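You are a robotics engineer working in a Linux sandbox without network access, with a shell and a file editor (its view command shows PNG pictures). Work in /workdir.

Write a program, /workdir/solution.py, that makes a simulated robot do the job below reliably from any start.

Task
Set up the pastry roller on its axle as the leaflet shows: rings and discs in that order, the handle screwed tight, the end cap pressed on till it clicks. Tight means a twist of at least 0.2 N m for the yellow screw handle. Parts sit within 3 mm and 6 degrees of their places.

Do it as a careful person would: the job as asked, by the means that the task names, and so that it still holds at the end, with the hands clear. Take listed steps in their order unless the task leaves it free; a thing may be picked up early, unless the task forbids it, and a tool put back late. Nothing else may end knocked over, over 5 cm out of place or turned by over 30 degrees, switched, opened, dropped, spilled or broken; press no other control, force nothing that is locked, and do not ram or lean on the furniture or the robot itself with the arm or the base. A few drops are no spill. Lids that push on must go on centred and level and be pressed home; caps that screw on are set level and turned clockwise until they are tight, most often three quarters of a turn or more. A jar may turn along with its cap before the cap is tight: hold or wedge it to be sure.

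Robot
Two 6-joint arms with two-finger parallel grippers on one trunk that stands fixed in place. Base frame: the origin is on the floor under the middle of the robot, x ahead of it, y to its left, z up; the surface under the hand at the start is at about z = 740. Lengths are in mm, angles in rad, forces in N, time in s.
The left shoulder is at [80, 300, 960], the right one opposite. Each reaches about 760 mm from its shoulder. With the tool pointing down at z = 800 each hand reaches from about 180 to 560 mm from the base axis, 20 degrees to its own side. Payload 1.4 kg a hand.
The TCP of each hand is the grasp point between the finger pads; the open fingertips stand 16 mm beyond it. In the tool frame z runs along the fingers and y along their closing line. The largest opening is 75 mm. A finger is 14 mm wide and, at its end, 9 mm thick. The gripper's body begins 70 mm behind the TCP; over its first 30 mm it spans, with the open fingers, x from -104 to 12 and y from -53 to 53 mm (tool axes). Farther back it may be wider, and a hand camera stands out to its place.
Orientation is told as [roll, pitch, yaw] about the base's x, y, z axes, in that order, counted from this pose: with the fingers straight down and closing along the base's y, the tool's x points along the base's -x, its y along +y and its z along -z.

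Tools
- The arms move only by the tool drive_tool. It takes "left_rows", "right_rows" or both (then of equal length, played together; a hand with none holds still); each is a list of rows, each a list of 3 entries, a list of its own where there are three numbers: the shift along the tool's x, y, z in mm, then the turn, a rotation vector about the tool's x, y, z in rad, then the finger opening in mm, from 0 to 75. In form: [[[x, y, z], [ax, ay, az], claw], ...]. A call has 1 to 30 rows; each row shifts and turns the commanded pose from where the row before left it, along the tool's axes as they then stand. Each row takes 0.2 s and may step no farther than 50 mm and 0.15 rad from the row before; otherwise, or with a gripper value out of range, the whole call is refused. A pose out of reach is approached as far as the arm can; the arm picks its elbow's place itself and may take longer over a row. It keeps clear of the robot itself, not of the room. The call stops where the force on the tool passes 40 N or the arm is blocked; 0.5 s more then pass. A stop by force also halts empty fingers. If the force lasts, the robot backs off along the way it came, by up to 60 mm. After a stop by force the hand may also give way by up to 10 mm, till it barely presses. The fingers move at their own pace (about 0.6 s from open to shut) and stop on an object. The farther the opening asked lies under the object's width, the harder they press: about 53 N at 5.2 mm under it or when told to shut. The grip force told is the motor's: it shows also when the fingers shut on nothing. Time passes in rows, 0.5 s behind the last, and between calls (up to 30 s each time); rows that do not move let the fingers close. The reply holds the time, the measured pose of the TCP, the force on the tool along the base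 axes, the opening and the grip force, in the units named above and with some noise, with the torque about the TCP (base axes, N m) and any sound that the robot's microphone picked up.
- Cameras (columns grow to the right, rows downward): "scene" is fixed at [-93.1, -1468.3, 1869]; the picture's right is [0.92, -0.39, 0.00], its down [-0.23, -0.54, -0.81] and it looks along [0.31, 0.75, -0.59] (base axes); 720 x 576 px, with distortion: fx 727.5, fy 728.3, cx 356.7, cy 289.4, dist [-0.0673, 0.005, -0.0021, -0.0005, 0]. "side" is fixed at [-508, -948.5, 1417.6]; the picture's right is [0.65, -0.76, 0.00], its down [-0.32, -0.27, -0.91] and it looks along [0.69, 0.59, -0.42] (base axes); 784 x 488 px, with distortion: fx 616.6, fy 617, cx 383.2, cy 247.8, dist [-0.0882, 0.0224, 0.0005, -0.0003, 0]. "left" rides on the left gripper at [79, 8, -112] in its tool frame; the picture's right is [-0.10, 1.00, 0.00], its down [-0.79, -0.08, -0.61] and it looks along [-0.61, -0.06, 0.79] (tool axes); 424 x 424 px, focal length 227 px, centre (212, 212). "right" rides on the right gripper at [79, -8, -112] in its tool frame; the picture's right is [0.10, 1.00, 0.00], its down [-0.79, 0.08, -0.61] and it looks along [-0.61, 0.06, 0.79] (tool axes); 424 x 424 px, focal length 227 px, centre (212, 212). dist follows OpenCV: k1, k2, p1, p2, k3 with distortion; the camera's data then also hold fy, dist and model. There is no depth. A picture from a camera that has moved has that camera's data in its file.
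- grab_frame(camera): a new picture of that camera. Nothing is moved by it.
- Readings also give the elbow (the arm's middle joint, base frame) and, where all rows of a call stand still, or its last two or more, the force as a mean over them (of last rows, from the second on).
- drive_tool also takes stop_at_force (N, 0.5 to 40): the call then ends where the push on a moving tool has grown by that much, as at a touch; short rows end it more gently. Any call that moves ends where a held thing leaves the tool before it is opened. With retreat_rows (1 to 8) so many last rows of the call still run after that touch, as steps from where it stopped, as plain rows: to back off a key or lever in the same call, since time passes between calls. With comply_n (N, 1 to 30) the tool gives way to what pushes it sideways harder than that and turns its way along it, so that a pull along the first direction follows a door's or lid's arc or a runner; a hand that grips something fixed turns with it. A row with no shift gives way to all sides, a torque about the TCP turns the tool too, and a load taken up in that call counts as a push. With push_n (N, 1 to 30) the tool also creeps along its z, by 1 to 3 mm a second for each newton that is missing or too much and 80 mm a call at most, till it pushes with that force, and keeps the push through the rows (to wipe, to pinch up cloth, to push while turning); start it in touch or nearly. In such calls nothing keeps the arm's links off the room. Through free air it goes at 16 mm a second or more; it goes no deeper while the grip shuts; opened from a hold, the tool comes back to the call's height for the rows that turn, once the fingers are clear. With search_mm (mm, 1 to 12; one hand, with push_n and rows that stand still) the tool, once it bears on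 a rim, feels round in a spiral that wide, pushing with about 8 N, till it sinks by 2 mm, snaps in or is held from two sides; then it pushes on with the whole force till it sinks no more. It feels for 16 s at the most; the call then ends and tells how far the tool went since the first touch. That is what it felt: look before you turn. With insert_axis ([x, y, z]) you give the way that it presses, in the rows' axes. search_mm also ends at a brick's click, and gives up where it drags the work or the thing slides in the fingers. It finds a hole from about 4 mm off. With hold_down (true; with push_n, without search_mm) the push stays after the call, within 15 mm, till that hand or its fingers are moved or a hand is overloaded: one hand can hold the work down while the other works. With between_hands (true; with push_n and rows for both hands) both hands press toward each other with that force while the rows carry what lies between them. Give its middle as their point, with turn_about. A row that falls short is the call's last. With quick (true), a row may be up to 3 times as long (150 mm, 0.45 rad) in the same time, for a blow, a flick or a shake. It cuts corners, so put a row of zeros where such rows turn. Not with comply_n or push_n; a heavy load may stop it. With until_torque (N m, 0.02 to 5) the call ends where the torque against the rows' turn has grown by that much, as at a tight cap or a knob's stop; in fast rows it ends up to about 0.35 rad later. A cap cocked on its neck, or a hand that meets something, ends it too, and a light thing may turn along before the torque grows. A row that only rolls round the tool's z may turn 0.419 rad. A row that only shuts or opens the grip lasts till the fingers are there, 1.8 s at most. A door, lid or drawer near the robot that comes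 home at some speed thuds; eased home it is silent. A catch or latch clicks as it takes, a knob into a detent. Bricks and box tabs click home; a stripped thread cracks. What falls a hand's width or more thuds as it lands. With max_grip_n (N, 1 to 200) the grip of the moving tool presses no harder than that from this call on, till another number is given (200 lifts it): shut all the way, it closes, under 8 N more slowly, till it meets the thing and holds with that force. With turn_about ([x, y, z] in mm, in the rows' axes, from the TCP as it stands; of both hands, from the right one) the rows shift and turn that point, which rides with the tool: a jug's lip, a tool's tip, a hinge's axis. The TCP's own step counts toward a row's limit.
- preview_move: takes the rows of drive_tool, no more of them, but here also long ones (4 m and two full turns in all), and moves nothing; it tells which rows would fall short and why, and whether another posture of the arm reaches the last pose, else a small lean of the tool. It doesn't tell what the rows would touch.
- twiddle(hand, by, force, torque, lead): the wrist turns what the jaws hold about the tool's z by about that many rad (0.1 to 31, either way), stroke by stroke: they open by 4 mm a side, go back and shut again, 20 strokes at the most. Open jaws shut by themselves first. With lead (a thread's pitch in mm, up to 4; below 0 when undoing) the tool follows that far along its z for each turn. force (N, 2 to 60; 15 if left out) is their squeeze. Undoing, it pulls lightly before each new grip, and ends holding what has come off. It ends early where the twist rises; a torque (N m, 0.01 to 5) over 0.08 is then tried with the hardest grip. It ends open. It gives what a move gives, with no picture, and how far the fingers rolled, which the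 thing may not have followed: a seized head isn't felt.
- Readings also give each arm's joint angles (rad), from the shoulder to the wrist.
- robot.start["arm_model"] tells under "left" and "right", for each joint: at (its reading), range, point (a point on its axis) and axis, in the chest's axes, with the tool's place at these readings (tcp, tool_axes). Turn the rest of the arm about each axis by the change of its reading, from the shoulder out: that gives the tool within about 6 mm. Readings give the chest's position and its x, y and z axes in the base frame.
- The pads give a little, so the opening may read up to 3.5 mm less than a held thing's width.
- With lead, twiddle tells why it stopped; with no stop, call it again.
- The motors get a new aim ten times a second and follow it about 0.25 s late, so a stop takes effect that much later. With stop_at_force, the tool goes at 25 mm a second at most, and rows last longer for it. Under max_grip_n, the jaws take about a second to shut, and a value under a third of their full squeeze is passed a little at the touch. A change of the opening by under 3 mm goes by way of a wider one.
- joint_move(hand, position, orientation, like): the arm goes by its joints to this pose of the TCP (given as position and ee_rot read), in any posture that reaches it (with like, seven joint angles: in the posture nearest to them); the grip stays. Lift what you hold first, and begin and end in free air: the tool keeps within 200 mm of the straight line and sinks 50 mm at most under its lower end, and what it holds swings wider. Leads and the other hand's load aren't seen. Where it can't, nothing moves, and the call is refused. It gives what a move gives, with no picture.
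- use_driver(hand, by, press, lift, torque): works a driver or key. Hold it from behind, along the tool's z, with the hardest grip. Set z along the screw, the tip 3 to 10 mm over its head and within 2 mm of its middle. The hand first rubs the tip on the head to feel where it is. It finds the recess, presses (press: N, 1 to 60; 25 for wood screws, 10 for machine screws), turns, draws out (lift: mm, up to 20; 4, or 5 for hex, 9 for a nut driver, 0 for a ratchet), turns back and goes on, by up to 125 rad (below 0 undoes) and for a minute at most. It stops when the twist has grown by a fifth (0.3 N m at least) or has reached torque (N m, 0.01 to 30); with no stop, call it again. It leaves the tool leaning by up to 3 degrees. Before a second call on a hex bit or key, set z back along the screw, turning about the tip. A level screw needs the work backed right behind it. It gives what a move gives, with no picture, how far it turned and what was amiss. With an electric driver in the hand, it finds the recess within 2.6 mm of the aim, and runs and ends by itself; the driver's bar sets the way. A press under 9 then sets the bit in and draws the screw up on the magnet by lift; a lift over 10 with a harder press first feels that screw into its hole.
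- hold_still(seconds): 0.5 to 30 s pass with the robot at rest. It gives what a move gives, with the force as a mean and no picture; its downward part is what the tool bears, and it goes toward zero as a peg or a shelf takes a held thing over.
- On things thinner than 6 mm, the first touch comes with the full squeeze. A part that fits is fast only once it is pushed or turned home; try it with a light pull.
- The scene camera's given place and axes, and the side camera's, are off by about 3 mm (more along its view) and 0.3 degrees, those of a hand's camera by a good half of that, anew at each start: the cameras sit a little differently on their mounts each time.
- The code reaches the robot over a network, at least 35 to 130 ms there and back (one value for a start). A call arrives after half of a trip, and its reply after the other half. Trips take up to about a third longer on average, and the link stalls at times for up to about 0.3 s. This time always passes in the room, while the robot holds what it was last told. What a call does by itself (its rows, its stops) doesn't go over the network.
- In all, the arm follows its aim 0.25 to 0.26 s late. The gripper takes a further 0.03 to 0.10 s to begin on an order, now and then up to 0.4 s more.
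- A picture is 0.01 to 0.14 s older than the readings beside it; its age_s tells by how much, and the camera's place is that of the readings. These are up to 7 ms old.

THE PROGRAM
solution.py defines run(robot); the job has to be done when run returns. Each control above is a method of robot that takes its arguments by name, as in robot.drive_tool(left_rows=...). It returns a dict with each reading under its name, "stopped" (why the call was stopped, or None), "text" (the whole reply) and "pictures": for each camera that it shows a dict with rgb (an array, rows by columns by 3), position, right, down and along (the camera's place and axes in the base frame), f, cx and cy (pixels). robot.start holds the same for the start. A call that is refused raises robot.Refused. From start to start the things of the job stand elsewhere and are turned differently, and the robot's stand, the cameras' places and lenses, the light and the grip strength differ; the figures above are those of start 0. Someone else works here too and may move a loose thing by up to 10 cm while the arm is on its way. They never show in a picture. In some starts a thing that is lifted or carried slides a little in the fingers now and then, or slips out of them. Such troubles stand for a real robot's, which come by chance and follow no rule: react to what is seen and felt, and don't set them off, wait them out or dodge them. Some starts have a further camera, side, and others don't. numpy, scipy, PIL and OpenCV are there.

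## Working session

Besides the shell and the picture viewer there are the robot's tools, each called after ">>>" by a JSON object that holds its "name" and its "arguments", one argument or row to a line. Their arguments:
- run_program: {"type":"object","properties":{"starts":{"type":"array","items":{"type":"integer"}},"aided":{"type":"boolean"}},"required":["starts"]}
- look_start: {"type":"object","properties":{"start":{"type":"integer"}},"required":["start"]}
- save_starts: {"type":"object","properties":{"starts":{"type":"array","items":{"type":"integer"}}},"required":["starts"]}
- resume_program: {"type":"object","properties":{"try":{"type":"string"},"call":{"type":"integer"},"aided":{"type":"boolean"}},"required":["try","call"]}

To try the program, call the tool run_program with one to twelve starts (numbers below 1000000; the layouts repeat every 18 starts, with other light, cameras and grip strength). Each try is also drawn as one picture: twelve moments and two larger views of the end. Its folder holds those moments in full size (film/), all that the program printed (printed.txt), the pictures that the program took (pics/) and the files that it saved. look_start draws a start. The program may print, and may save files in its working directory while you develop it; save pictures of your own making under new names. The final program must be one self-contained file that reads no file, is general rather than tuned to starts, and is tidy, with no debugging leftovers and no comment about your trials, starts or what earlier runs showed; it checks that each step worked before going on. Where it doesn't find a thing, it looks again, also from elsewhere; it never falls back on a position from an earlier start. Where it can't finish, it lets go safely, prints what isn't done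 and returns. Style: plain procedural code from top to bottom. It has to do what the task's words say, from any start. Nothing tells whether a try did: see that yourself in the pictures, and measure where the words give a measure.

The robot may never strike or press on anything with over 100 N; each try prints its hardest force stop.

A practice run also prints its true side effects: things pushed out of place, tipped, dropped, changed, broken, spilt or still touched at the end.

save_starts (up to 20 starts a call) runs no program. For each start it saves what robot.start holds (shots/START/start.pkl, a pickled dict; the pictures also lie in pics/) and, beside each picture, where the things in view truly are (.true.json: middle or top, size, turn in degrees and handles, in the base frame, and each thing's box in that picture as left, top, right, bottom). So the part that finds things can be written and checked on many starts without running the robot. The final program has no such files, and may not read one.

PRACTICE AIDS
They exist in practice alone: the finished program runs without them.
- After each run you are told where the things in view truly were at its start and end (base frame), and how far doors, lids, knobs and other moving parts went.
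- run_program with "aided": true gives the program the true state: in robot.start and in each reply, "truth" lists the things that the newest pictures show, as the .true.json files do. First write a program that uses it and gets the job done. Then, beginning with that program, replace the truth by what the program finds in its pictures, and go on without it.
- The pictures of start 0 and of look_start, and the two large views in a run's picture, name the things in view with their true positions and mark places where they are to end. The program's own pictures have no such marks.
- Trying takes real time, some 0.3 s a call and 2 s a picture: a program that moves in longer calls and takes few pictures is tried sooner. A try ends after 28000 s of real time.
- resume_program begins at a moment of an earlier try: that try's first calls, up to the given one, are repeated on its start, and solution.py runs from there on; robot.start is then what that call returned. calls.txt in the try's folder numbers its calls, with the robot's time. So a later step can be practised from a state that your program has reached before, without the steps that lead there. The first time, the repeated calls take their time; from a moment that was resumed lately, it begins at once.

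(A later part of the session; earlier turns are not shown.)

```bash
cd /workdir && sed -n 940,1420p solution.py
```

```text
    seen = []
    for guess in candidates(view, set(world["wanted"])):
        sight = view["p"] - guess["p"]
        steepness = sight[2] / norm(sight)
        if in_plain_sight(view, guess) and steepness > 0.3 and all(norm(p["p"] - guess["p"]) > 20 for p in seen):
            part = examine(view, guess, fixtures())
            if part["score"] > 0.72:
                seen.append({**part, "score": part["score"] - norm(sight) / 2000 - 0.25 * (1 - steepness)})
    world["parts"] = [part for part in world["parts"] if not has_gone(view, part)]
    for part in world["parts"]:
        part["score"] *= 0.85 if in_plain_sight(view, part) else 1
    kept = []
    for part in sorted(seen + world["parts"], key=lambda part: -part["score"]):
        room = sum(other["kind"] == part["kind"] for other in kept) < world["wanted"].count(part["kind"])
        if room and all(norm((other["p"] - part["p"])[:2]) > 25 for other in kept):
            kept.append(part)
    world["parts"] = kept
    mark_bare(view)

# ---------------------------------------------------------------- looking with the hands

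def place_camera(hand, view):
    """Put a hand's view where the arm model has it, with the hand and its load in the foreground."""
    arm = arms[hand]
    view["p"], view["R"] = camera_pose(hand, view["q"], view["play"], arm["errors"])
    p, R, _ = forward(hand, link_angles(view["q"], view["play"], arm["errors"]), arm["errors"])
    near = finger_pair(FINGER, arm["width"]) + [PALM]
    if arm["held"]:
        held = arm["held"]
        near.append(held["p"] + drum(RADIUS[held["kind"]] + 1, -1, HEIGHT[held["kind"]] + 1) @ held["R"].T)
    view["in_front"] = [p + points @ R.T for points in near]
    return view


def photograph(robot, hand):
    view = develop(robot.grab_frame(camera=hand)["pictures"][hand], hand)
    place, axes = arms[hand]["told"]
    R = view["R"] @ axes.T
    view.update(q=inverse(hand, view["p"] - R @ place, R, AS_READ), play=arms[hand]["play"])
    return place_camera(hand, view)


def from_the_tool(hand, view):
    """The same view in the tool's own frame."""
    return {**view, "p": arms[hand]["camera"][0], "R": arms[hand]["camera"][1], "in_front": []}


def find_fingertips(hand, views):
    """Correct the camera's place on the hand by where it sees the open fingertips."""
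    tips = [new_thing("fingertips", [0, 0, 0])]
    fits = [align(from_the_tool(hand, view), tips, [0.0], [2, 2, 2, 0, 0, 0], (), (8, 5, 3, 2)) for view in views]
    best = max(fits, key=lambda fit: fit[2][0])[0]
    arms[hand]["camera"] = best["p"], best["R"]


def turn_onto_board(view):
    """Turn a roughly placed camera until the board lies where the picture shows it."""
    board, steps = world["board"], np.linspace(-1, 1, 9)
    square = np.array([[x, y, 0] for x in steps for y in steps])
    rim = square[abs(square).max(1) == 1]
    inner, outer = 108 * square + BOARD_TOP * UP, np.vstack([140 * rim, 160 * rim])
    wood = cv2.blur(view["masks"]["wood"] + view["masks"]["yellow"] - view["masks"]["table"], (5, 5))
    nods, rolls = np.arange(-0.22, 0.23, 0.02), np.arange(-0.15, 0.16, 0.05)
    turns = np.array([rotation(view["R"] @ [a, b, c]) for a in nods for b in nods for c in rolls])
    inner, outer = (sample(wood, project(view, (board["p"] + points @ board["R"].T - view["p"]) @ turns + view["p"]))
                    for points in (inner, outer))
    return {**view, "R": turns[np.argmax(inner.mean(1) - 0.7 * outer.mean(1))] @ view["R"]}


def refit_arm(hand):
    """Fit the arm's errors, and the axle's place, to all camera poses that its pictures have shown."""
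    arm = arms[hand]
    q, play, p, R, axle, weights = map(np.array, zip(*arm["sightings"]))
    anchor = world["axle"]["p"][:2] if "axle" in world else np.zeros(2)

    def misfit(x):
        model_p, model_R = camera_pose(hand, q, play, x[2:] * ERROR_SPREAD)
        miss = np.c_[model_p - p, rotation_vector(model_R @ np.swapaxes(R, 1, 2)), anchor + 10 * x[:2] - axle]
        return np.r_[turned(weights, miss).ravel(), x]

    x = least_squares(misfit, np.r_[0, 0, arm["errors"] / ERROR_SPREAD], loss="soft_l1", f_scale=2, max_nfev=12).x
    arm["errors"] = x[2:] * ERROR_SPREAD
    if "axle" in world:
        world["axle"] = {**world["axle"], "p": np.r_[anchor + 10 * x[:2], TABLE_Z]}


def landmarks():
    """The things on which a camera's pose is measured, how far each may be off, and what else may hide them."""
    things, others = [world["board"]] + fixtures(), []
    spreads = [0.0, [6, 6, 0, 0, 0, 0]][:len(things)]
    for part in world["parts"]:
        peg = pegs()[np.argmin(norm(pegs() - part["p"]))]
        if part["level"] and norm(peg - part["p"]) < 4 and part["kind"] == "disc" and "disc" not in world["moved"]:
            things.append({**part, "p": peg})
            spreads.append([0.2, 0.2, 0, 0, 0, 0.03])
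        else:
            others.append(part)
    return things, spreads, others


def measure(view, experience):
    """Where a view shows its camera and the axle to be, with the weights of these figures; None if it cannot tell.

    The fewer pictures the arm model rests on, the farther from its forecast the camera is sought.
    """
    things, spreads, others = landmarks()
    fits = [align(view, things, spreads, [5] * 3 + [0.02] * 3, others, (5, 3, 2, 2))]
    for rough in [view] + ([turn_onto_board(view)] if experience < 12 else []):
        rough = align(rough, things, [0.0] * len(things), [20] * 3 + [0.08] * 3, others, (16, 12, 8, 6, 4))[0]
        fit = align(rough, things, spreads, [15] * 3 + [0.05] * 3, others, (4, 3, 2, 2))
        if experience < 3 or (fit[0]["support"] > 1.15 * fits[0][0]["support"] + 20 and fit[2].max() > 0.55):
            fits.append(fit)
    seen, fitted, shares, covariance = max(fits[experience < 3:], key=lambda fit: fit[0]["support"])
    if shares[0] < 0.25 and (experience < 3 or shares.max() < 0.55):
        return None
    chosen = np.r_[0:6, 12, 13] if "axle" in world else np.r_[0:8]
    noise = covariance[np.ix_(chosen, chosen)] * 2 + np.diag([0.35] * 3 + [0.0015] * 3 + [0.2] * 2) ** 2
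    weights = np.linalg.inv(np.linalg.cholesky(noise))
    weights[6:] *= "axle" in world and shares[1] > 0.45
    axle = fitted[1]["p"][:2] if "axle" in world else np.zeros(2)
    return view["q"], view["play"], seen["p"], seen["R"], axle, weights


def take_bearing(hand, view):
    """Learn more about the arm's errors from a view of the board or the axle, and place the view anew."""
    sighting = measure(view, len(arms[hand]["sightings"]))
    if sighting:
        arms[hand]["sightings"].append(sighting)
        refit_arm(hand)
        place_camera(hand, view)


def plate_axes(views, p):
    """How the plate at this place is turned: so that it matches the most edges in the views."""
    def support(yaw):
        plate, column = new_thing("plate", p, yaw), new_thing("column", p)
        return sum(align(view, [plate], [[1, 1, 0, 0, 0, 0]], 0.0, [column], (2,))[0]["support"] for view in views)

    return about(2, max(np.arange(0, np.pi, 0.06), key=support))


def find_axle(views):
    """The axle as the yellow collar and rod that fit best in several views at once."""
    best = (0.3, None)
    for view in views:
        for _, p in spot(view, "axle", TABLE_Z)[:3]:
            axle, shares = new_thing("axle", p), []
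            for other, spread in zip([view] + views, [8] + [2] * len(views)):
                _, (axle,), (share,), _ = align(other, [axle], [[spread, spread, 0, 0, 0, 0]])
                shares.append(share)
            score = np.mean(sorted(shares[1:])[-3:])
            if score > best[0]:
                best = (score, axle)
    return best[1] and {**best[1], "plate": plate_axes(views, best[1]["p"])}


def outward(hand, p):
    """The heading from an arm's shoulder to a place."""
    return np.arctan2(p[1] - 300 * SIDE[hand], p[0] - 60)


def viewpoints(hand, target, near, far, count=900):
    """Free postures from which the hand's camera has the target in the upper half of its picture."""
    arm, draw = arms[hand], np.random.default_rng(len(arms[hand]["sightings"])).uniform
    R = attitude(outward(hand, target) + draw(-1, 1, count), draw(-0.15, 0.75, count))
    rays = np.c_[draw(-0.3, 0.3, count), draw(-0.5, -0.15, count), np.ones(count)]
    rays *= (draw(near, far, count) / norm(rays))[:, None]
    rays = turned(R, rays @ arm["camera"][1].T)
    q = inverse(hand, target - rays - R @ arm["camera"][0], R, arm["errors"])
    usable = clearance(hand, q, 75, floor=TABLE_Z + 40) > usual_margin(hand) + 4
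    if world["stack"] and norm((target - world["axle"]["p"])[:2]) > 45:
        sight = target - np.linspace(0, 1, 20)[:, None, None] * rays - world["axle"]["p"]
        usable &= ((norm(sight[..., :2]) > 45) | (sight[..., 2] > AXLE_TIP + 50)).all(0)
    return q[usable]


def look_at(robot, hand, target, near, far, unlike=()):
    """Take a picture of a place from a posture that is near at hand, or else unlike the given ones."""
    options = viewpoints(hand, target, near, far)
    merit = -norm(options - arms[hand]["q"])
    if len(unlike):
        merit = 0.2 * merit + norm((options[:, None] - np.array(unlike)) * [2, 1.5, 1.5, 1, 1, 0.7]).min(1)
    for goal in options[np.argsort(-merit)[:4]]:
        if travel(robot, hand, goal):
            view = photograph(robot, hand)
            if len(arms[hand]["sightings"]) == 0:
                find_fingertips(hand, [view])
            take_bearing(hand, view)
            return view
    return None


def calibrate(robot, hand):
    """Learn where the hand truly is from pictures of the board and the axle, and find the parts on the way."""
    arm, views, known = arms[hand], [], world["parts"]

    def look(target, near, far):
        view = look_at(robot, hand, target, near, far, [view["q"] for view in views])
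        views.extend([view] if view else [])

    def review():
        """Go through all pictures again with what is known by now. True once the axle is found."""
        find_fingertips(hand, views)
        for _ in range(2):
            sightings = [measure(place_camera(hand, view), len(arm["sightings"])) for view in views]
            arm["sightings"] = list(filter(None, sightings)) or arm["sightings"]
            refit_arm(hand)
            if not world["stack"] and (axle := find_axle([place_camera(hand, view) for view in views])):
                world["axle"] = axle
        world["parts"] = [dict(part) for part in known]
        for view in views:
            update_parts(place_camera(hand, view))
        return "axle" in world

    for attempt in range(24):
        if len(arm["sightings"]) >= 4 and review():
            break
        aside = 170 * heading(np.float64(2.4 * attempt)) * (len(arm["sightings"]) >= 4)
        look(world["board"]["p"] + aside, 330, 560)
    else:
        raise Unfinished(f"the {hand} hand's camera does not find the board and the axle")
    for _ in range(4):
        look(world["board"]["p"], 190, 300)
        look((world["axle"]["p"] + 0.4 * world["board"]["p"]) / 1.4 + 30 * UP, 240, 380)
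    review()
    return views


# ---------------------------------------------------------------- picking up

PAD = np.array([0.0, 0.0, 5.0])
GRIP_HEIGHT = {"white": 5, "disc": 5, "orange": 9, "green": 9, "blue": 9, "handle": 36, "cap": 8}
GRIP_WIDTH = {"white": 56, "disc": 52, "orange": 48, "green": 48, "blue": 48, "handle": 24, "cap": 28}
TILTS = np.radians([-20, -15, -10, 0, 10, 20, 25, 30, 35, 40, 45, 50, 55, 60])


def swing_to(axis, start=UP):
    """The least rotation that takes the start direction to this axis."""
    cross = np.cross(start, axis)
    return rotation(cross / np.sinc(np.arctan2(norm(cross), start @ axis) / np.pi))


def open_for(kind):
    return min(75, GRIP_WIDTH[kind] + 20)


def grasp_pose(part, yaw, tilt):
    """The tool pose that takes a part across its axis, with the fingertips just clear of the ground."""
    axis = part["R"][:, 2]
    R = swing_to(axis) @ attitude(yaw, tilt)
    tips = (np.array([[x, y, 16] for x in (-6, 7) for y in (-0.5, 0.5)]) * [1, GRIP_WIDTH[part["kind"]] + 6, 1] - PAD)
    tips = part["p"] + tips @ np.swapaxes(R, -1, -2)
    lowest = part["p"][2] - RADIUS[part["kind"]] * norm(axis[:2])
    # Fingertips that reach under a white ring would pinch the disc that it is put on.
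    ground = np.maximum(ground_at(tips), lowest - (3 if part["kind"] == "white" else 8 if part.get("level", True) else 1))
    height = np.maximum(GRIP_HEIGHT[part["kind"]], (ground + 1.5 - tips[..., 2]).max(-1) / axis[2])
    return part["p"] + height[..., None] * axis - R @ PAD, R


def way_out(R):
    """The side from which the hand comes to a part: from above, or along the fingers where they lean back."""
    return np.where(R[..., 2, :1] > 0, -R[..., 2], UP)


def in_tool(part, p, R):
    return {"kind": part["kind"], "p": (part["p"] - p) @ R, "R": R.T @ part["R"]}


def in_base(hand):
    (p, R), held = tool_pose(hand), arms[hand]["held"]
    return {"kind": held["kind"], "p": p + R @ held["p"], "R": R @ held["R"]}


def carry_pose(held, place, yaw):
    """The tool pose, heading along yaw, that has the held part upright at this place."""
    level = attitude(0.0, np.arctan2(-held["R"][0, 2], -held["R"][2, 2]))
    R = about(2, yaw) @ swing_to(UP, level @ held["R"][:, 2]) @ level
    return place - R @ held["p"], R


def next_seat():
    """Where the next part of the roller belongs."""
    return world["axle"]["p"] + (AXLE_SEAT + sum(HEIGHT[part["kind"]] for part in world["stack"])) * UP


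def entry_of(kind):
    """Where a part's underside first meets what it goes onto."""
    return next_seat() if kind == "cap" else world["axle"]["p"] + AXLE_TIP * UP


def best_carry(hand, held, places, skip=None):
    """The heading from which the held part is best brought to all these places: (merit, yaw)."""
    turns = np.radians(np.arange(-80, 81, 10))
    yaws, room = outward(hand, places[0]) + turns, 15
    for place in places:
        q = inverse(hand, *carry_pose(held, place, yaws), arms[hand]["errors"])
        room = np.minimum(room, clearance(hand, q, GRIP_WIDTH[held["kind"]] + 8, None, skip))
    merit = np.where(room > -2, 0.5 * room - 4 * turns ** 2 - overstretch(q) / 2, -99)
    return merit.max(), yaws[np.argmax(merit)]


def widest_stroke(hand, held):
    """The widest clockwise stroke of the handle, in whole sixths of a turn: (merit, first heading, last heading)."""
    yaws, room = outward(hand, next_seat()) + np.radians(np.arange(-100, 101, 5)), 99
    for place in (entry_of("handle") + 22 * UP, entry_of("handle") - 13 * UP):
        q = inverse(hand, *carry_pose(held, place, yaws), arms[hand]["errors"])
        room = np.minimum(room, clearance(hand, q, open_for("handle"), slack=0.1))
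    for steps in (24, 12):
        starts = [k for k in range(steps, len(yaws)) if room[k - steps:k + 1].min() > 2]
        if starts:
            first = starts[len(starts) // 2]
            return steps - 20 + min(len(starts), 3), yaws[first], yaws[first - steps]
    return -99, None, None


def onto_axle(hand, held):
    """How well, and from which heading, the held part can be put on the axle; the merit is -99 if not at all."""
    kind = held["kind"]
    if kind == "handle":
        return widest_stroke(hand, held)[:2]
    return best_carry(hand, held, [entry_of(kind) + 22 * UP, entry_of(kind) - (7 if kind == "cap" else 14) * UP])


def grasp_options(hand, part, skip=None):
    """Ways for a hand to take a part, best first: (merit, yaw, tilt).

    A disc is taken between two lobes. The handle is best taken on its flats, but the fingers can turn it there.
    """
    kind, ahead = part["kind"], outward(hand, part["p"])
    own = swing_to(part["R"][:, 2]).T @ part["R"]
    square = np.arctan2(own[1, 0], own[0, 0]) + (kind == "disc") * np.pi / 12 - ahead
    step = np.pi / 6 if kind == "disc" else np.pi / 18
    turns = wrap(square, step) * (kind in SYMMETRY) + step * np.arange(-10, 11)
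    askew = abs(wrap(turns - square, np.pi / 3)) * (kind == "handle")
    usable = (abs(turns) < 1.8) & (askew < 0.4)
    turn, askew, tilt = np.array([[*pair, tilt] for pair in zip(turns[usable], askew[usable]) for tilt in TILTS]).T
    p, R = grasp_pose(part, ahead + turn, tilt)
    postures = inverse(hand, p + np.multiply.outer([0, 20, 45], way_out(R)), np.array([R] * 3), arms[hand]["errors"])
    room = clearance(hand, postures, open_for(kind), None, skip or part).min(0)
    bite = (HEIGHT[kind] - 3.5 * (kind == "disc") - (p + R @ PAD - part["p"]) @ part["R"][:, 2]
            + 11 * np.cos(tilt) + 7 * np.sin(tilt))
    merit = np.minimum(room, 10) - 3 * turn ** 2 + np.minimum(bite, 9) - 12 * abs(tilt - 0.55) - 25 * askew
    merit -= overstretch(postures[0]) + 2 * np.maximum(3 - room, 0)
    for place, failed_yaw, failed_tilt in arms[hand]["failed grasps"]:
        merit -= 15 * (norm(place - part["p"]) < 10) * (np.hypot(ahead + turn - failed_yaw, tilt - failed_tilt) < 0.3)
    return sorted(zip(merit[room > -1], (ahead + turn)[room > -1], tilt[room > -1]), reverse=True)


def plan_direct(hand, part, skip=None):
    """The best grasp with which this hand can also put the part on the axle: (merit, yaw, tilt) or None."""
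    kind, plans = part["kind"], {}
    for merit, yaw, tilt in grasp_options(hand, part, skip):
        if tilt not in plans:
            held = in_tool(part, *grasp_pose(part, yaw, tilt))
            plans[tilt] = (merit + onto_axle(hand, held)[0], yaw, tilt)
    return max((plan for plan in plans.values() if plan[0] > -50), default=None)


def free_places(kind, skip=None):
    """Empty pegs, or for the handle and the cap empty cells between them."""
    board = world["board"]
    cells = np.array([[x, y, 0] for x in (-1, 1) for y in (-1, 1)]) * PEG_PITCH / 2 + BOARD_TOP * UP
    return [place for place in (pegs() if kind in ORDER else board["p"] + cells @ board["R"].T)
            if all(norm((other["p"] - place)[:2]) > RADIUS[kind] + RADIUS[other["kind"]] + 8
                   for other in world["parts"] if other is not skip)]


def at_its_turn(kind, judge):
    """What judge gives once the roller has grown up to the turn of this kind of part."""
    stack = world["stack"]
    for earlier in world["wanted"][:world["wanted"].index(kind)]:
        world["stack"] = world["stack"] + [new_thing(earlier, next_seat())]
    verdict = judge()
    world["stack"] = stack
    return verdict


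def ease_from(part, place):
    """How well a part could be taken from this place straight to the axle; -99 if not at all."""
    moved = new_thing(part["kind"], place)
    plans = at_its_turn(part["kind"], lambda: [plan_direct(hand, moved, part) for hand in SIDE])
    return max((plan[0] for plan in plans if plan), default=-99)


def will_be_shut_in(part):
    """Whether the growing roller is going to leave hardly any way to grasp a part."""
    def ways():
        return sum(len(grasp_options(hand, part)) for hand in SIDE)

    return at_its_turn(part["kind"], ways) < min(4, ways())


def readiness(hand):
    """The merit of using a hand that is calibrated, or already at work."""
    return 8 * bool(arms[hand]["sightings"]) + 2 * (hand == world["at work"])


def plan_relay(part):
    """How to bring a part to a place on the board from where it can go on the axle: (hand, yaw, tilt, place)."""
    onward = [(ease_from(part, place), place) for place in free_places(part["kind"], part)]
    best = (-50, None)
    for hand in SIDE:
        tried = set()
        for merit, yaw, tilt in grasp_options(hand, part):
            if tilt not in tried:
                tried.add(tilt)
                held = in_tool(part, *grasp_pose(part, yaw, tilt))
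                for further, place in onward:
                    total = merit + further + best_carry(hand, held, [place, place + 30 * UP], part)[0]
                    total += readiness(hand)
                    if total > best[0]:
                        best = (total, (hand, yaw, tilt, place))
    return best[1]


def plan(part):
    """The hand and grasp for a part and, where it cannot go straight on the axle, a place to set it down first."""
    direct = [(found[0] + readiness(hand), hand, *found[1:]) for hand in SIDE if (found := plan_direct(hand, part))]
    return (*max(direct)[1:], None) if direct else plan_relay(part)


def make_room(robot, hand):
    """Get the other arm out of this one's way."""
    other = "left" if hand == "right" else "right"
    if world["at work"] != hand and not park(robot, other):
        raise Unfinished(f"the {other} arm cannot be moved out of the way")
    world["at work"] = hand


def ready(robot, hand):
    """Make an arm fit for work."""
    make_room(robot, hand)
    if not arms[hand]["sightings"]:
        calibrate(robot, hand)


def go_to(robot, hand, p, R):
    return travel(robot, hand, inverse(hand, p, R, arms[hand]["errors"]))


def forget(part):
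    world["parts"] = [other for other in world["parts"] if other is not part]


def draw_back(robot, hand):
    """Take the empty hand up or back, whichever has more room."""
    arm, (p, R) = arms[hand], tool_pose(hand)
    ways = np.array([45 * UP, 30 * UP - 30 * R[:, 2], -55 * R[:, 2]])
    room = clearance(hand, inverse(hand, p + ways, np.array([R] * 3), arm["errors"]), arm["claw"], slack=0.0)
    if room.max() > -99:
        glide(robot, hand, p + ways[np.argmax(room)], R)


def let_go(robot, hand):
    arm = arms[hand]
    relax(robot, hand)
    set_claw(robot, hand, open_for(arm["held"]["kind"]) if arm["held"] else 75)
    arm["held"] = None
    draw_back(robot, hand)


def gripping(hand):
    """Whether the fingers stand as wide as the part that they should hold."""
    arm = arms[hand]
    return bool(arm["held"]) and abs(arm["width"] - GRIP_WIDTH[arm["held"]["kind"]] + 3) < 9


def check_hold(hand, view):
    """Whether the part is still in the fingers; notes how it now sits there.

    The farther a fit has the part slide or tip, the better it must match the picture to be believed.
    """
    if not gripping(hand):
        return False
    held, view = arms[hand]["held"], from_the_tool(hand, view)
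    best = fit_closely(view, held, [0.7, 0.5, 0.7, 0.01, 0.01, 0.05], (), (2, 2))
    merit = best["score"]
    shifts = [(0, 0, 0), (-4, 2, 0), (4, -2, 0), (3, 5, 0), (-3, -5, 0), (0, 0, 0.25), (0, 0, -0.25)]
    for enough, shifts in ((0.9, shifts), (0.75, 2 * np.array(shifts[1:] + [(4, 2, 0), (-4, -2, 0)]))):
        for x, z, lean in shifts if best["score"] < enough else []:
            for turn in (0, SYMMETRY[held["kind"]] / 2) if held["kind"] in SYMMETRY else (0,):
```

```bash
cd /workdir && sed -n 1420,1915p solution.py
```

```text
            for turn in (0, SYMMETRY[held["kind"]] / 2) if held["kind"] in SYMMETRY else (0,):
                guess = nudged({**held, "R": held["R"] @ about(2, turn)}, np.array([x, 0, z, 0, lean, 0]))
                slid = fit_closely(view, guess, [3, 0.7, 3, 0.02, 0.06, 0.1], (), (5, 3, 2, 2))
                doubt = 0.05 + 0.008 * norm(slid["p"] - held["p"]) + 0.5 * norm((slid["R"] - held["R"])[:, 2])
                if slid["score"] - doubt > merit:
                    best, merit = slid, slid["score"] - doubt
    arms[hand]["held"] = best
    return True


def confirm(robot, hand, part):
    """Look at a part from close by and bring the list of parts up to date. True if it lies as it was seen."""
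    view = photograph(robot, hand)
    take_bearing(hand, view)
    seen = examine(view, part, fixtures() + [other for other in world["parts"] if other is not part])
    same = norm(seen["p"] - part["p"]) < 10 and norm(seen["R"][:, 2] - part["R"][:, 2]) < 0.15
    forget(part)
    if seen["score"] > 0.55:
        part.update(seen, score=1.2)
        world["parts"].append(part)
    update_parts(view)
    return same and seen["score"] > 0.55


def pick(robot, hand, part, yaw, tilt):
    """Take a part. False if it is no longer as it was seen, or the fingers did not get it."""
    arm, kind, before = arms[hand], part["kind"], part["R"]
    p, R = grasp_pose(part, yaw, tilt)
    arm["claw"], out = open_for(kind), way_out(R)
    if not (go_to(robot, hand, p + 45 * out, R) and confirm(robot, hand, part)):
        return False
    if kind in SYMMETRY:
        yaw += wrap(rotation_vector(part["R"] @ before.T)[2], SYMMETRY[kind])
    p, R = grasp_pose(part, yaw, tilt)
    if clearance(hand, inverse(hand, p, R, arm["errors"])[None], arm["claw"], None, part, slack=0.02) < -4:
        return False
    glide(robot, hand, p + (HEIGHT[kind] / 4 + 14) * out, R)
    glide(robot, hand, p + 2 * out, R, step=6)
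    if not settle(robot, hand, p, R, across=1.5):
        glide(robot, hand, p + 45 * out, R)
        return False
    set_claw(robot, hand, 0)
    held = arm["held"] = in_tool(part, *tool_pose(hand))
    held["p"][1] = -HEIGHT[kind] / 2 * held["R"][1, 2]
    if kind == "handle":
        held["R"] = held["R"] @ about(2, -wrap(np.arctan2(held["R"][1, 0], held["R"][1, 1]), np.pi / 3))
    forget(part)
    if gripping(hand):
        glide(robot, hand, p + 14 * UP, R, step=5, push=0)
        glide(robot, hand, p + 40 * out, R)
    return check_hold(hand, photograph(robot, hand))


def line_up(robot, hand, place, yaw):
    """Bring the held part to just over a place. Gives the tool pose that has it at that place, or None."""
    arm = arms[hand]
    if not go_to(robot, hand, *carry_pose(arm["held"], place + 22 * UP, yaw)):
        return None
    for gap in (10, 4):
        view = photograph(robot, hand)
        if not check_hold(hand, view):
            return None
        if gap == 10:
            take_bearing(hand, view)
        p, R = carry_pose(arm["held"], place, yaw)
        glide(robot, hand, p + gap * UP, R, step=6)
    return (p, R) if gripping(hand) else None


def stir(robot, hand, p, R, radii, push):
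    """Feel round in widening circles, bearing down lightly, until the held part sinks in."""
    rest = tool_pose(hand)[0][2]
    for radius in radii:
        places = np.r_[p[:2], rest] + np.vstack([circle(radius, 0, 12), np.zeros((1, 3))])
        trace(robot, hand, places, np.array([R] * len(places)), push=push)
        if tool_pose(hand)[0][2] < rest - 3:
            return True
    return False


def sink(robot, hand, p, R, radii):
    """Lower the held part to this pose over a rim that it may catch on."""
    glide(robot, hand, p, R, step=3, push=0)
    return tool_pose(hand)[0][2] < p[2] + 4 or stir(robot, hand, p, R, radii, 4)


def set_down(robot, hand, place):
    """Put the held part on a peg or on the board. False if it cannot be brought there."""
    arm = arms[hand]
    kind = arm["held"]["kind"]
    merit, yaw = best_carry(hand, arm["held"], [place, place + 30 * UP])
    pose = line_up(robot, hand, place + 8 * UP, yaw) if merit > -50 else None
    if pose is None:
        return False
    p, R = pose
    settle(robot, hand, p + 4 * UP, R)
    fingertips = p[2] + 16 * R[2, 2] - 7 * abs(R[2, 0])
    sink(robot, hand, p - min(7.5, fingertips - TABLE_Z - BOARD_TOP - 1) * UP, R, (2, 4))
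    world["parts"].append({**new_thing(kind, place), "score": 0.6, "level": True})
    world["moved"].add(kind)
    let_go(robot, hand)
    return True


def put_aside(robot, hand):
    """Free the hand: set what it holds down on the board, or just open it if the part is gone."""
    arm = arms[hand]
    if gripping(hand):
        for place in sorted(free_places(arm["held"]["kind"]), key=lambda place: norm(place - tool_pose(hand)[0])):
            if not gripping(hand) or set_down(robot, hand, place):
                break
    if arm["held"] and not gripping(hand):
        world["last seen"][arm["held"]["kind"]] = np.r_[tool_pose(hand)[0][:2], TABLE_Z]
        let_go(robot, hand)


# ---------------------------------------------------------------- parts that are missing or out of reach

def is_missing(kind):
    return sum(part["kind"] == kind for part in world["parts"]) < world["wanted"].count(kind)


def look_over(robot, place):
    """Look at a place on the table with whichever hand can, and list the parts there."""
    for hand in sorted(SIDE, key=lambda hand: hand != world["at work"]):
        if len(viewpoints(hand, place, 240, 430)):
            ready(robot, hand)
            arms[hand]["claw"] = 75
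            view = look_at(robot, hand, place, 240, 430)
            if view:
                return update_parts(view)


def hints(robot, kind):
    """Places where the fixed cameras show something like this part that is not yet accounted for."""
    park(robot, world["at work"])
    found = []
    for camera in world["fixed cameras"]:
        view = develop(robot.grab_frame(camera=camera)["pictures"][camera], camera)
        found += spot(view, kind, TABLE_Z + BOARD_TOP, fixtures())[:4]
    return [p for _, p in sorted(found, key=lambda hint: -hint[0])
            if all(norm((part["p"] - p)[:2]) > 30 for part in world["parts"])]


def search(robot, kind):
    """Look for a part: where it was last, where the fixed cameras suggest, then all round the board."""
    def visit(places):
        for place in places:
            if is_missing(kind):
                look_over(robot, place)

    visit([world["last seen"].pop(kind)] if kind in world["last seen"] else [])
    visit(hints(robot, kind) if is_missing(kind) else [])
    around = np.vstack([np.zeros(3), circle(200, 0, 6), circle(340, 0, 8)]) + world["board"]["p"]
    visit(around[in_workspace(around)])
    if not any(part["kind"] == kind for part in world["parts"]):
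        raise Unfinished(f"the {NAMES[kind]} is not to be found")


def slides_freely(part, pull):
    """Whether a part can slide this far over the table without meeting anything."""
    way = part["p"] + np.linspace(0.2, 1, 9)[:, None] * pull
    room = [beyond_board(way), outside(abs(from_stand(way)[:, :2]) - PLATE[:2]), before_leaflet(way),
            on_map(world["from clutter"], way) * on_map(world["bare"], way)]
    room += [norm((way - other["p"])[:, :2]) - RADIUS[other["kind"]] for other in world["parts"] if other is not part]
    return np.min(room) > RADIUS[part["kind"]] + 3


def hooked(part, R):
    """The TCP's place when a corner of the shut fingertips rests in a ring's hole."""
    return part["p"] + max(HEIGHT[part["kind"]] - 6, 4) * UP - R @ FINGERTIP[0]


def plan_drag(part):
    """How a fingertip can draw a ring to where it can be gripped: (hand, tool axes, pull) or None."""
    pulls = [pull for length in (30, 50, 75, 100) for pull in circle(length, 0, 20) if slides_freely(part, pull)]
    gains = [max([-99] + [option[0] for hand in SIDE for option in grasp_options(hand, moved, part)[:1]])
             for moved in (new_thing(part["kind"], part["p"] + pull) for pull in pulls)]
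    turn, tilt, roll = (grid.ravel() for grid in np.meshgrid(np.arange(-1.2, 1.3, 0.15), np.arange(0.3, 1.1, 0.08),
                                                             np.arange(-0.6, 0.7, 0.15)))
    best = (-30, None)
    for hand in SIDE:
        R = attitude(outward(hand, part["p"]) + turn, tilt) @ about(2, roll)

        def room(shift, axes):
            q = inverse(hand, hooked(part, axes) + shift, axes, arms[hand]["errors"])
            return clearance(hand, q, 0, None, part, slack=0.03)

        R = R[np.minimum(room(0 * UP, R), room(45 * UP, R)) > 0]
        for gain, pull in zip(gains, pulls) if len(R) else []:
            least = np.min([room(shift, R) for shift in (0 * UP, pull / 2, pull, pull + 30 * UP)], 0)
            merit = np.where(least > 0, gain + np.minimum(least, 12) - 10 * abs(R[:, 2, 1]) - norm(pull) / 25, -99)
            if merit.max() > best[0]:
                best = (merit.max(), (hand, R[np.argmax(merit)], pull))
    return best[1]


def drag(robot, part):
    """Draw a ring that no hand can grip to a better place, with a fingertip in its hole."""
    way = plan_drag(part) if part["kind"] != "handle" else None
    if way is None:
        raise Unfinished(f"the {NAMES[part['kind']]} lies out of reach")
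    hand, R, pull = way
    world["last seen"][part["kind"]] = part["p"]
    if hand != world["at work"]:
        return ready(robot, hand)
    arms[hand]["claw"] = 60
    if not (go_to(robot, hand, hooked(part, R) + 45 * UP, R) and confirm(robot, hand, part)):
        return
    set_claw(robot, hand, 0, force=10)
    p = hooked(part, R)
    glide(robot, hand, p + 12 * UP, R)
    settle(robot, hand, p + 12 * UP, R, across=1.5, upright=3)
    glide(robot, hand, p, R, step=4, push=3)
    glide(robot, hand, p + pull, R, step=4, push=3)
    glide(robot, hand, p + pull + 40 * UP, R, step=8)
    part["p"] = world["last seen"][part["kind"]] = part["p"] + pull
    set_claw(robot, hand, 60)
    confirm(robot, hand, part)


def take(robot, part, way):
    """Take the next step of a plan for a part. True if the hand then holds it, ready for the axle."""
    hand, yaw, tilt, place = way
    origin = world["last seen"][part["kind"]] = part["p"]
    if hand != world["at work"]:
        ready(robot, hand)
        return False
    if not pick(robot, hand, part, yaw, tilt):
        arms[hand]["failed grasps"].append((origin, yaw, tilt))
    elif place is None:
        return True
    else:
        set_down(robot, hand, place)
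    put_aside(robot, hand)
    return False


def fetch(robot, kind):
    """Get a part of this kind into a hand that can put it on the axle; gives that hand."""
    for _ in range(12):
        if is_missing(kind):
            search(robot, kind)
        options = [(plan(part), part) for part in world["parts"] if part["kind"] == kind]
        way, part = min(options, key=lambda option: 2 if option[0] is None else option[0][3] is not None)
        if way is None:
            drag(robot, part)
        elif take(robot, part, way):
            return way[0]
    raise Unfinished(f"the {NAMES[kind]} cannot be picked up")


def rescue_parts(robot):
    """Move to the board any part that the growing roller would put out of reach."""
    for _ in range(4):
        options = [(way, part) for part in world["parts"] if will_be_shut_in(part) and (way := plan_relay(part))]
        if not options:
            return
        take(robot, options[0][1], options[0][0])


# ---------------------------------------------------------------- putting parts on

# Places to try for a hole, ahead of and beside its forecast. Pictures tell distance less well than direction.
HOPS = [(0, 0), (-3, 0), (3, 0), (-1.5, 2.5), (-1.5, -2.5), (0, 0), (-6, 0), (6, 0), (1.5, 2.5), (1.5, -2.5),
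        (-4.5, 2.5), (-4.5, -2.5), (4.5, 2.5), (4.5, -2.5)]


def is_caught(robot, hand):
    """Whether the held part is on a pin: it does not follow when the hand is drawn to both sides."""
    (p, R), ends = tool_pose(hand), []
    for side in (9, -9, 0):
        places = np.linspace(tool_pose(hand)[0], p + side * heading(yaw_and_tilt(R)[0] + np.pi / 2), 6)[1:]
        trace(robot, hand, places, np.array([R] * 5), push=0)
        ends.append(tool_pose(hand)[0])
    return norm(ends[0] - ends[1]) < 12


def find_hole(robot, hand, p, R):
    """Lower the held part on the tip below it, in new places until it goes over. Gives the TCP's place, or None."""
    held, rim = arms[hand]["held"], p[2]
    for hop in HOPS:
        shift = about(2, yaw_and_tilt(R)[0]) @ [*hop, 0]
        settle(robot, hand, np.r_[(p + shift)[:2], rim + 4], R)
        sink(robot, hand, p + shift - 8 * UP, R, (2, 4) if held["kind"] in ORDER else ())
        if not gripping(hand):
            break
        rim = max(rim, tool_pose(hand)[0][2])
        if tool_pose(hand)[0][2] < rim - 3.3 and (held["kind"] != "handle" or is_caught(robot, hand)):
            held["p"] = held["p"] - shift @ R
            return p + shift
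        glide(robot, hand, np.r_[(p + shift)[:2], rim + 4], R, step=4, push=0)
    return None


def slide_on(robot, hand, p, R):
    """Take the held ring or disc down the axle as far as the hand has room. True once it is well on."""
    tip, seat = entry_of(arms[hand]["held"]["kind"]), next_seat()
    if not sink(robot, hand, p - min(24, tip[2] - seat[2] - 1) * UP, R, (1.5, 2.5, 3.5)):
        return check_hold(hand, photograph(robot, hand)) and in_base(hand)["p"][2] < tip[2] - 11
    fingertips = p[2] + 16 * R[2, 2] - 7 * abs(R[2, 0])
    deepest = min(min(fingertips, tip[2]) - seat[2] - 2, ((tip - p) @ R[:, 2] + 58) / -R[2, 2])
    if deepest > 26:
        glide(robot, hand, p - deepest * UP, R, step=8, push=0, stop_at_force=20)
    return True


def swing(robot, hand, place, R, step=0.11, **options):
    """Turn the hand about the upright axis through a place, until it has these tool axes."""
    turn = rotation_vector(R @ tool_pose(hand)[1].T)[2]
    axes = about(2, np.linspace(-turn, 0, int(abs(turn) / step) + 2)[1:]) @ R
    return trace(robot, hand, place - axes @ arms[hand]["held"]["p"], axes, **options)


def twist_borne(robot, hand, place):
    """The torque that the gripped handle sets against a small, steady clockwise turn of the hand's aim."""
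    axes = about(2, -np.minimum(0.025 * np.arange(1, 8), 0.1)) @ tool_pose(hand)[1]
    trace(robot, hand, place - axes @ arms[hand]["held"]["p"], axes, push=0)
    torque = arms[hand]["torque"][2]
    relax(robot, hand)
    return torque


def regrip(robot, hand, place, R):
    """Let go of the handle on the thread, turn back to these tool axes and take hold again. True if it is held."""
    for attempt in range(3):
        relax(robot, hand)
        set_claw(robot, hand, open_for("handle"))
        swing(robot, hand, place, R)
        if attempt:
            take_bearing(hand, photograph(robot, hand))
        settle(robot, hand, place - R @ arms[hand]["held"]["p"], R, across=1.2, upright=2.5)
        set_claw(robot, hand, 0)
        if gripping(hand):
            return True
    return False


def screw_on(robot, hand, p, R):
    """Turn the held handle, which sits on the axle's tip, stroke by stroke until it is tight."""
    arm, tip = arms[hand], entry_of("handle")
    _, first, last = widest_stroke(hand, arm["held"])
    stroke = np.pi / 3 if first is None else first - last
    ahead = about(2, -stroke) @ R
    place = np.r_[tip[:2], in_base(hand)["p"][2]]
    cocked = not swing(robot, hand, place, ahead, push=4, until_torque=0.4)
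    friction = [arm["torque"][2]]
    if cocked or not check_hold(hand, photograph(robot, hand)) or not is_caught(robot, hand):
        swing(robot, hand, place, about(2, 0.1) @ R, push=0)
        return False
    place = next_seat() + 4 * UP
    arm["held"]["p"] = PAD - GRIP_HEIGHT["handle"] * arm["held"]["R"][:, 2]
    for _ in range(int(10 * 2 * np.pi / stroke)):
        if not regrip(robot, hand, place, R):
            break
        for _ in range(4):
            if swing(robot, hand, place, ahead, push=4, until_torque=0.3):
                friction.append(arm["torque"][2])
                break
            twist = twist_borne(robot, hand, place) - np.median(friction)
            if twist > TIGHT:
                return True
    let_go(robot, hand)
    raise Unfinished("the screw handle does not get tight")


def press_on(robot, hand, p, R):
    """Press the held cap, which sits on the handle's spigot, harder and harder until it clicks or starts to skid."""
    seat = tool_pose(hand)[0]
    for force in (10, 15, 20, 25, 30):
        steady = trace(robot, hand, np.array([[*p[:2], seat[2]]] * 5), np.array([R] * 5), push=force)
        if has_clicked() or not steady or norm((tool_pose(hand)[0] - seat)[:2]) > 4 + force / 10:
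            break
    return has_clicked()


def has_clicked():
    """Whether the cap was heard to snap home, and not to pop off again."""
    return max(world["heard"].rfind("snap"), world["heard"].rfind("click")) > world["heard"].rfind("pop")


def put_on(robot, hand):
    """Take the held part to the axle and fit it. Where that fails the hand backs off, still holding what it has."""
    kind = arms[hand]["held"]["kind"]
    merit, yaw = onto_axle(hand, arms[hand]["held"])
    pose = line_up(robot, hand, entry_of(kind), yaw) if merit > -50 else None
    if pose is None:
        return False
    world["heard"] = ""
    p, R = find_hole(robot, hand, *pose), pose[1]
    if p is not None and {"handle": screw_on, "cap": press_on}.get(kind, slide_on)(robot, hand, p, R):
        return True
    glide(robot, hand, np.r_[tool_pose(hand)[0][:2], pose[0][2] + 22], R, step=6, push=0)
    return False


def seat_of(kind):
    return next_seat() - SPIGOT * UP * (kind == "cap")


def on_the_axle(view, kind):
    """The best fit of a part of this kind on the axle, anywhere from its seat up to where it enters."""
    seat, fits = seat_of(kind), []
    for rise in np.arange(0, entry_of(kind)[2] - seat[2] + 3, 4):
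        part, share = fit_thing(view, new_thing(kind, seat + rise * UP), [1, 1, 2, 0.02, 0.02, 0.1], fixtures(), (3, 2))
        part = fit_closely(view, part, [1, 1, 1, 0.02, 0.02, 0.1], fixtures())
        if kind == "white":  # its colour has no outline against a pale wall, so its face is judged too
            face = project(view, part["p"] + circle(17, HEIGHT[kind]))
            share = max(share, sample(view["masks"]["grey"], face).mean() - 0.2)
        fits.append({**part, "score": min(part["score"], share + 0.3), "level": False})
        if fits[0]["score"] > 0.75:
            break
    best = max(fits, key=lambda fit: fit["score"])
    return best


def check_seat(robot, hand, kind, view):
    """Whether a part has reached its seat, by up to three views. One that hangs at the tip counts as loose again."""
    fits, views = [], [view] if view else []
    for attempt in range(3):
        if len(views) <= len(fits):
            view = look_at(robot, hand, seat_of(kind), 190, 300, [view["q"] for view in views])
            views += [view] if view else []
        fits += [on_the_axle(view, kind) for view in views[len(fits):]]
        low = fits and fits[-1]["score"] > 0.55 and fits[-1]["p"][2] < seat_of(kind)[2] + 3
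        if low and (kind != "cap" or has_clicked()):
            world["stack"].append({**fits[-1], "p": seat_of(kind), "R": swing_to(UP, fits[-1]["R"][:, 2]) @ fits[-1]["R"]})
            world["wanted"].remove(kind)
            return True
    best = max(fits, key=lambda fit: fit["score"], default={"score": 0})
    if best["score"] > 0.7:
        if kind == "handle" or best["p"][2] < entry_of(kind)[2] - 25:
            raise Unfinished(f"the {NAMES[kind]} is stuck short of its seat")
        world["parts"].append(best)
    return False


def mount(robot, kind):
    """Put the next part on the roller and see that it sits in its place."""
    for _ in range(6):
        hand = fetch(robot, kind)
        if put_on(robot, hand):
            let_go(robot, hand)
            if check_seat(robot, hand, kind, photograph(robot, hand)):
                return
        else:
            put_aside(robot, hand)
            if kind in ORDER and is_missing(kind) and check_seat(robot, hand, kind, None):
                return
    raise Unfinished(f"the {NAMES[kind]} does not go on")



# ---------------------------------------------------------------- the job

def survey(robot):
    """Find the board and the leaflet in the fixed cameras, then the axle and all parts with a hand's camera."""
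    world.clear()
    world.update({"parts": [], "stack": [], "wanted": ORDER + ["handle", "cap"], "moved": set(), "last seen": {},
                  "at work": None, "heard": "", "tints": {}, "gains": {}, "bare": np.zeros(TABLE_GRID.shape[:2], bool),
                  "fixed cameras": [name for name in robot.start["pictures"] if name not in SIDE]})
    for hand in SIDE:
        meet_arm(robot.start, hand)
    view = develop(robot.start["pictures"]["scene"], "scene")
    world["board"] = find_board(view)[1]
    world["leaflet"] = find_leaflet(view)
    mark_bare(view)
    make_room(robot, "right")
    refine_leaflet([view] + calibrate(robot, "right"))
    for kind in HEIGHT:
        if is_missing(kind):
            search(robot, kind)


def stand_back(robot):
    """Set down what a hand still holds and take both arms clear of the work."""
    for hand in SIDE:
        try:
            if arms[hand]["held"]:
                put_aside(robot, hand)
            if "from clutter" in world and not arms[hand]["held"]:
                park(robot, hand)
        except (Unfinished, robot.Refused) as trouble:
            print(f"The {hand} arm stays where it is: {trouble}.")


def run(robot):
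    try:
        survey(robot)
        for kind in ORDER + ["handle", "cap"]:
            rescue_parts(robot)
            mount(robot, kind)
        print("The roller is set up.")
    except (Unfinished, robot.Refused) as trouble:
        print(f"Not finished: {trouble}. Still to go on: {', '.join(NAMES[kind] for kind in world['wanted'])}.")
    stand_back(robot)
```

```bash
cd /workdir && cat build.py && cat devtail.py && cat src/a_zdev.py && cat ev.py && cat t50.py && tail -30 runs/029_start129/say.txt
```

```text
import glob,sys,re
src=''.join(open(f).read() for f in sorted(glob.glob('/workdir/src/*.py')))
final='final' in sys.argv
if final: src=''.join(l for l in src.splitlines(True) if not l.rstrip().endswith('#D'))
open('/workdir/core.py','w').write(src)
if final: open('/workdir/solution.py','w').write(src.rstrip()+'\n')
else:
    tail=open('/workdir/devtail.py').read()
    if len(sys.argv)>1: tail+=open(sys.argv[1]).read()
    open('/workdir/solution.py','w').write(src+tail)


import pickle as _pk, time as _time, traceback as _tb
_LOG=[];_CALLS=[];_STD=['clock','chest position','chest axes','truth']+[h+'_'+k for h in SIDE for k in ('position','ee_rot','wrist_force','ft_torque','width','gripper_force','joint angles','elbow')]
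class _Logged:
    def __init__(s,r): s.r=r;s.Refused=r.Refused;s.start=r.start;s.n=0
    def __getattr__(s,name):
        def call(**kw):
            r=getattr(s.r,name)(**kw);s.n+=1
            if name=='grab_frame':
                c=kw['camera'];say(' [%d] picture'%s.n,c)
                _LOG.append(dict(n=s.n,cam=c,picture=dict(r['pictures'][c]),truth=r.get('truth'),state=_pk.dumps((arms,world))))
            else:
                x=[l for l in r['text'].split('\n') if l and l.split(':')[0] not in _STD and 'joints allow' not in l and 'mean force' not in l]
                if x or r['stopped']: say(' [%d] NOTE'%s.n,x or r['stopped'])
            s.last=r;_CALLS.append((s.n,name,kw,r['text']))
            return r
        return call
def _wrap(body):
    def run(robot):
        SAY[0]=open('say.txt','w');t=_time.time();r=_Logged(robot)
        try: body(r)
        except Exception: say(_tb.format_exc());print(_tb.format_exc()[-400:])
        finally:
            _pk.dump(dict(log=_LOG,calls=_CALLS,truth=robot.start.get('truth'),state=(arms,world)),open('log.pkl','wb'));say('calls',r.n,'real',_time.time()-t,'cpu',_time.process_time())
    return run
def _save(name,robot): _pk.dump((arms,world),open('%s.pkl'%name,'wb'));say('SAVED',name,'at call',robot.n)
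def _load(name):
    a,w=_pk.load(open('/workdir/runs/%s.pkl'%name,'rb'));arms.clear();arms.update(a);world.clear();world.update({'heard':'',**w})
def _load_at(run,n):
    e=[e for e in _pk.load(open('/workdir/runs/%s/log.pkl'%run,'rb'))['log'] if e['n']==n][0]
    a,w=_pk.loads(e['state']);arms.clear();arms.update(a);world.clear();world.update(w)
if 'run' in globals(): run=_wrap(run)
np.set_printoptions(suppress=True, linewidth=220, precision=2)  #D
SAY = [None]  #D
def say(*a):  #D
    if SAY[0]: print(*a, file=SAY[0], flush=True)  #D
# notable events in the logs of a run
import re,sys,glob,numpy as np
def vecs(l): return [np.array(x.split(),float) for x in re.findall(r'\[([-\d\.e\+ ]+)\]',l)]
for f in sorted(glob.glob('/workdir/runs/%s*/say.txt'%sys.argv[1])):
    out=[];kind='';n=0;stir=0;fresh=False
    for l in open(f):
        m=re.match(r' \[(\d+)\]',l)
        if m: n=int(m.group(1))
        if l.startswith('PLAN'): kind=l.split()[1];out.append(kind[0]+('L' if 'left' in l else 'R' if 'right' in l else '-')+('*' if 'array' in l else ''))
        elif l.startswith('  grip'): fresh=True
        elif l.startswith('  hold'):
            v=vecs(l);sc=float(l.split(']')[-1].split()[1])
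            if np.linalg.norm(v[1])>3 or np.linalg.norm(v[2])>.09 or sc<.6: out.append('<%d %s %.0fmm %.2frad %.2f>'%(n,'gripoff' if fresh else 'slid',np.linalg.norm(v[1]),np.linalg.norm(v[2]),sc))
            fresh=False
        elif l.startswith('  seen'):
            v=vecs(l);sc=float(l.split(']')[3].split()[0])
            if np.linalg.norm(v[1])>6 or sc<.7: out.append('<%d seen %.0fmm %.2f>'%(n,np.linalg.norm(v[1]),sc))
        elif l.startswith('  on axle'):
            v=vecs(l);sc=float(l.split(']')[2].split()[0])
            if np.linalg.norm(v[0])>2.6 or sc<.65: out.append('<%d axle %s %.2f>'%(n,v[0].round(0),sc))
        elif l.startswith('  stir'): out.append('s')
        elif l.startswith('  hop') and '(0, 0)' not in l: out.append('h')
        elif l.startswith('  span'): out.append('sp%s'%l.split()[1])
        elif l.startswith('  thread'): out.append('thr%.0f'%vecs(l)[0][2])
        elif l.startswith('  twist'): out.append('T%.2f'%float(l.split()[1]))
        elif l.startswith('  press') and 'snap' in l: out.append('snap'+l.split()[1])
        elif 'SEARCH' in l: out.append('SEARCH-'+l.split()[1])
        elif l.startswith('DRAG'): out.append('DRAG')
        elif 'NO WAY' in l or 'no room' in l: out.append('<%d %s>'%(n,l.strip()[:7]))
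        elif 'NOTE' in l and 'snap' not in l and 'torque grew' not in l: (out.append('<%s>'%l.strip()[:130]) if sum('NOTE' in o for o in out)<3 else out.append('!'))
        elif l.startswith('calls'): out.append('| '+' '.join(x[:4] for x in l.split()))
    print(f.split('/')[-2],*out)
from cmp import *
T=[]
for a in sys.argv[1:]:
    run,n=a.split(':');L=load(run);e=[e for e in L['log'] if e['n']==int(n)][0];v=restore(e);h=e['cam']
    th=[world['board']]+fixtures()+world['parts']
    if h in SIDE and arms[h]['held']: th.append(in_base(h))
    T.append(tile(e,v,th,[62,0,362,260],1.6,' '+run))
sheet(T,3)
 [428] picture right
  hold [ 7.9   0.01 17.43] [-1.17  0.15 -0.77] [ 0.    0.01 -0.  ] 0.84 0.84 26.4
  travel right 2 22.0 [ 504.84 -105.44 1031.8 ]
 [430] picture right
  hold [ 6.74  0.16 16.66] [ 0.01  0.01 -0.09] [ 0. -0. -0.] 0.84 0.84 26.4
  bearing [ 1.88 -0.7  -0.09] [0.03 0.23 0.2 ] [0.97 0.6 ] [309]
  refit 29 [-0.67  0.67 -0.   -0.09 -0.82 -0.03 -0.9  -2.11] rms 0.90
 [432] picture right
  hold [ 6.74  0.17 16.57] [ 0.02 -0.07 -0.02] [ 0.    0.01 -0.  ] 0.87 0.87 26.4
   settle [ 0.54  0.64 -0.3 ]
  sink [0.13 0.22 2.01] [5.  1.5 3.7]
  hop (0, 0) [ 0.13  0.22 -5.99]
  press 10 [ 0.69  0.9  -1.62] [-3.8 -1.5  7.3] 
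 [436] NOTE ['heard: snap']
  press 15 [ 0.3   0.35 -3.16] [ 0.4  0.4 12.5]  snap
 [440] picture right
  on axle cap [-1.18  2.12  4.09] [-0.  0.  1.] 0.24 3
  travel right 1 22.0 [ 355.44 -102.3  1059.98]
 [442] picture right
  bearing [32.7  35.72 33.61] [-7.76  9.12 -0.27] [0.72 0.13] [112, 199]
  refit 30 [ -5.74 -10.86 -11.14  28.9  -38.74  -9.89   0.     0.  ] rms 3.47
  on axle cap [ 0.28 -2.35 -1.36] [-0.   -0.01  1.  ] 0.19 3
  travel right 1 22.0 [ 461.21 -229.4  1067.15]
 [444] picture right
  bearing [1.67 4.54 0.63] [-0.27  0.01 -0.01] [1.   0.43] [351]
  refit 31 [-0.53 -1.79 -0.59 -0.32  1.04  0.76  0.    0.  ] rms 3.42
  on axle cap [-0.79  0.4  -0.39] [0.   0.01 1.  ] 0.97 1
  travel left 1 22.0 [ 206.36  456.66 1071.26]
  travel right 1 22.0 [ 205.43 -469.35 1078.15]
calls 447 real 1513.4996421337128 cpu 182.42273831
```

```bash
cd /workdir && cat cmp.py && python3 build.py && python3 t50.py 029_start129:440 029_start129:442 029_start129:444
```

```text
from show import *
from s1 import KN
def things(t): return t['things'] if isinstance(t,dict) else t
def gauge(L):
    T=things(L['truth']);c=np.array([x['centre'][:2] for x in T if KN.get(x['name']) in('disc','white') and x['centre'][2]==761]);P=pegs()[:,:2];m=P[np.argmin(norm(P[:,None]-c),0)]
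    a=np.angle(((c-c.mean(0))@[1,1j]*np.conj((m-m.mean(0))@[1,1j])).sum());return lambda p:np.r_[about(2,a)[:2,:2]@(p[:2]-m.mean(0))+c.mean(0),p[2]]
if __name__=='__main__':
  L=load(sys.argv[1]);lo,hi=(int(a) for a in sys.argv[2:4])
  for e in L['log']:
    h=e['cam']
    if h not in SIDE or not lo<=e['n']<=hi: continue
    v=restore(e)
    if not arms[h]['held']: continue
    G=gauge(L);b=in_base(h);C=b['p']+b['R'][:,2]*HEIGHT[b['kind']]/2;T=things(e['truth'])
    t=min((x for x in T if KN.get(x['name'])==b['kind']),key=lambda x:norm(G(C)-x['centre']));A=[x['centre'] for x in things(L['truth']) if 'axle' in x['name']]
    print(e['n'],b['kind'],'est-true',G(C)-t['centre'],'tilt',t['tilt'],'true-axle',np.array(t['centre'])[:2]-A[0][:2] if A else '','est-axle',(C-world['axle']['p'])[:2],'z',t['centre'][2],'axle err',(G(world['axle']['p'])-A[0])[:2] if A else '')
```

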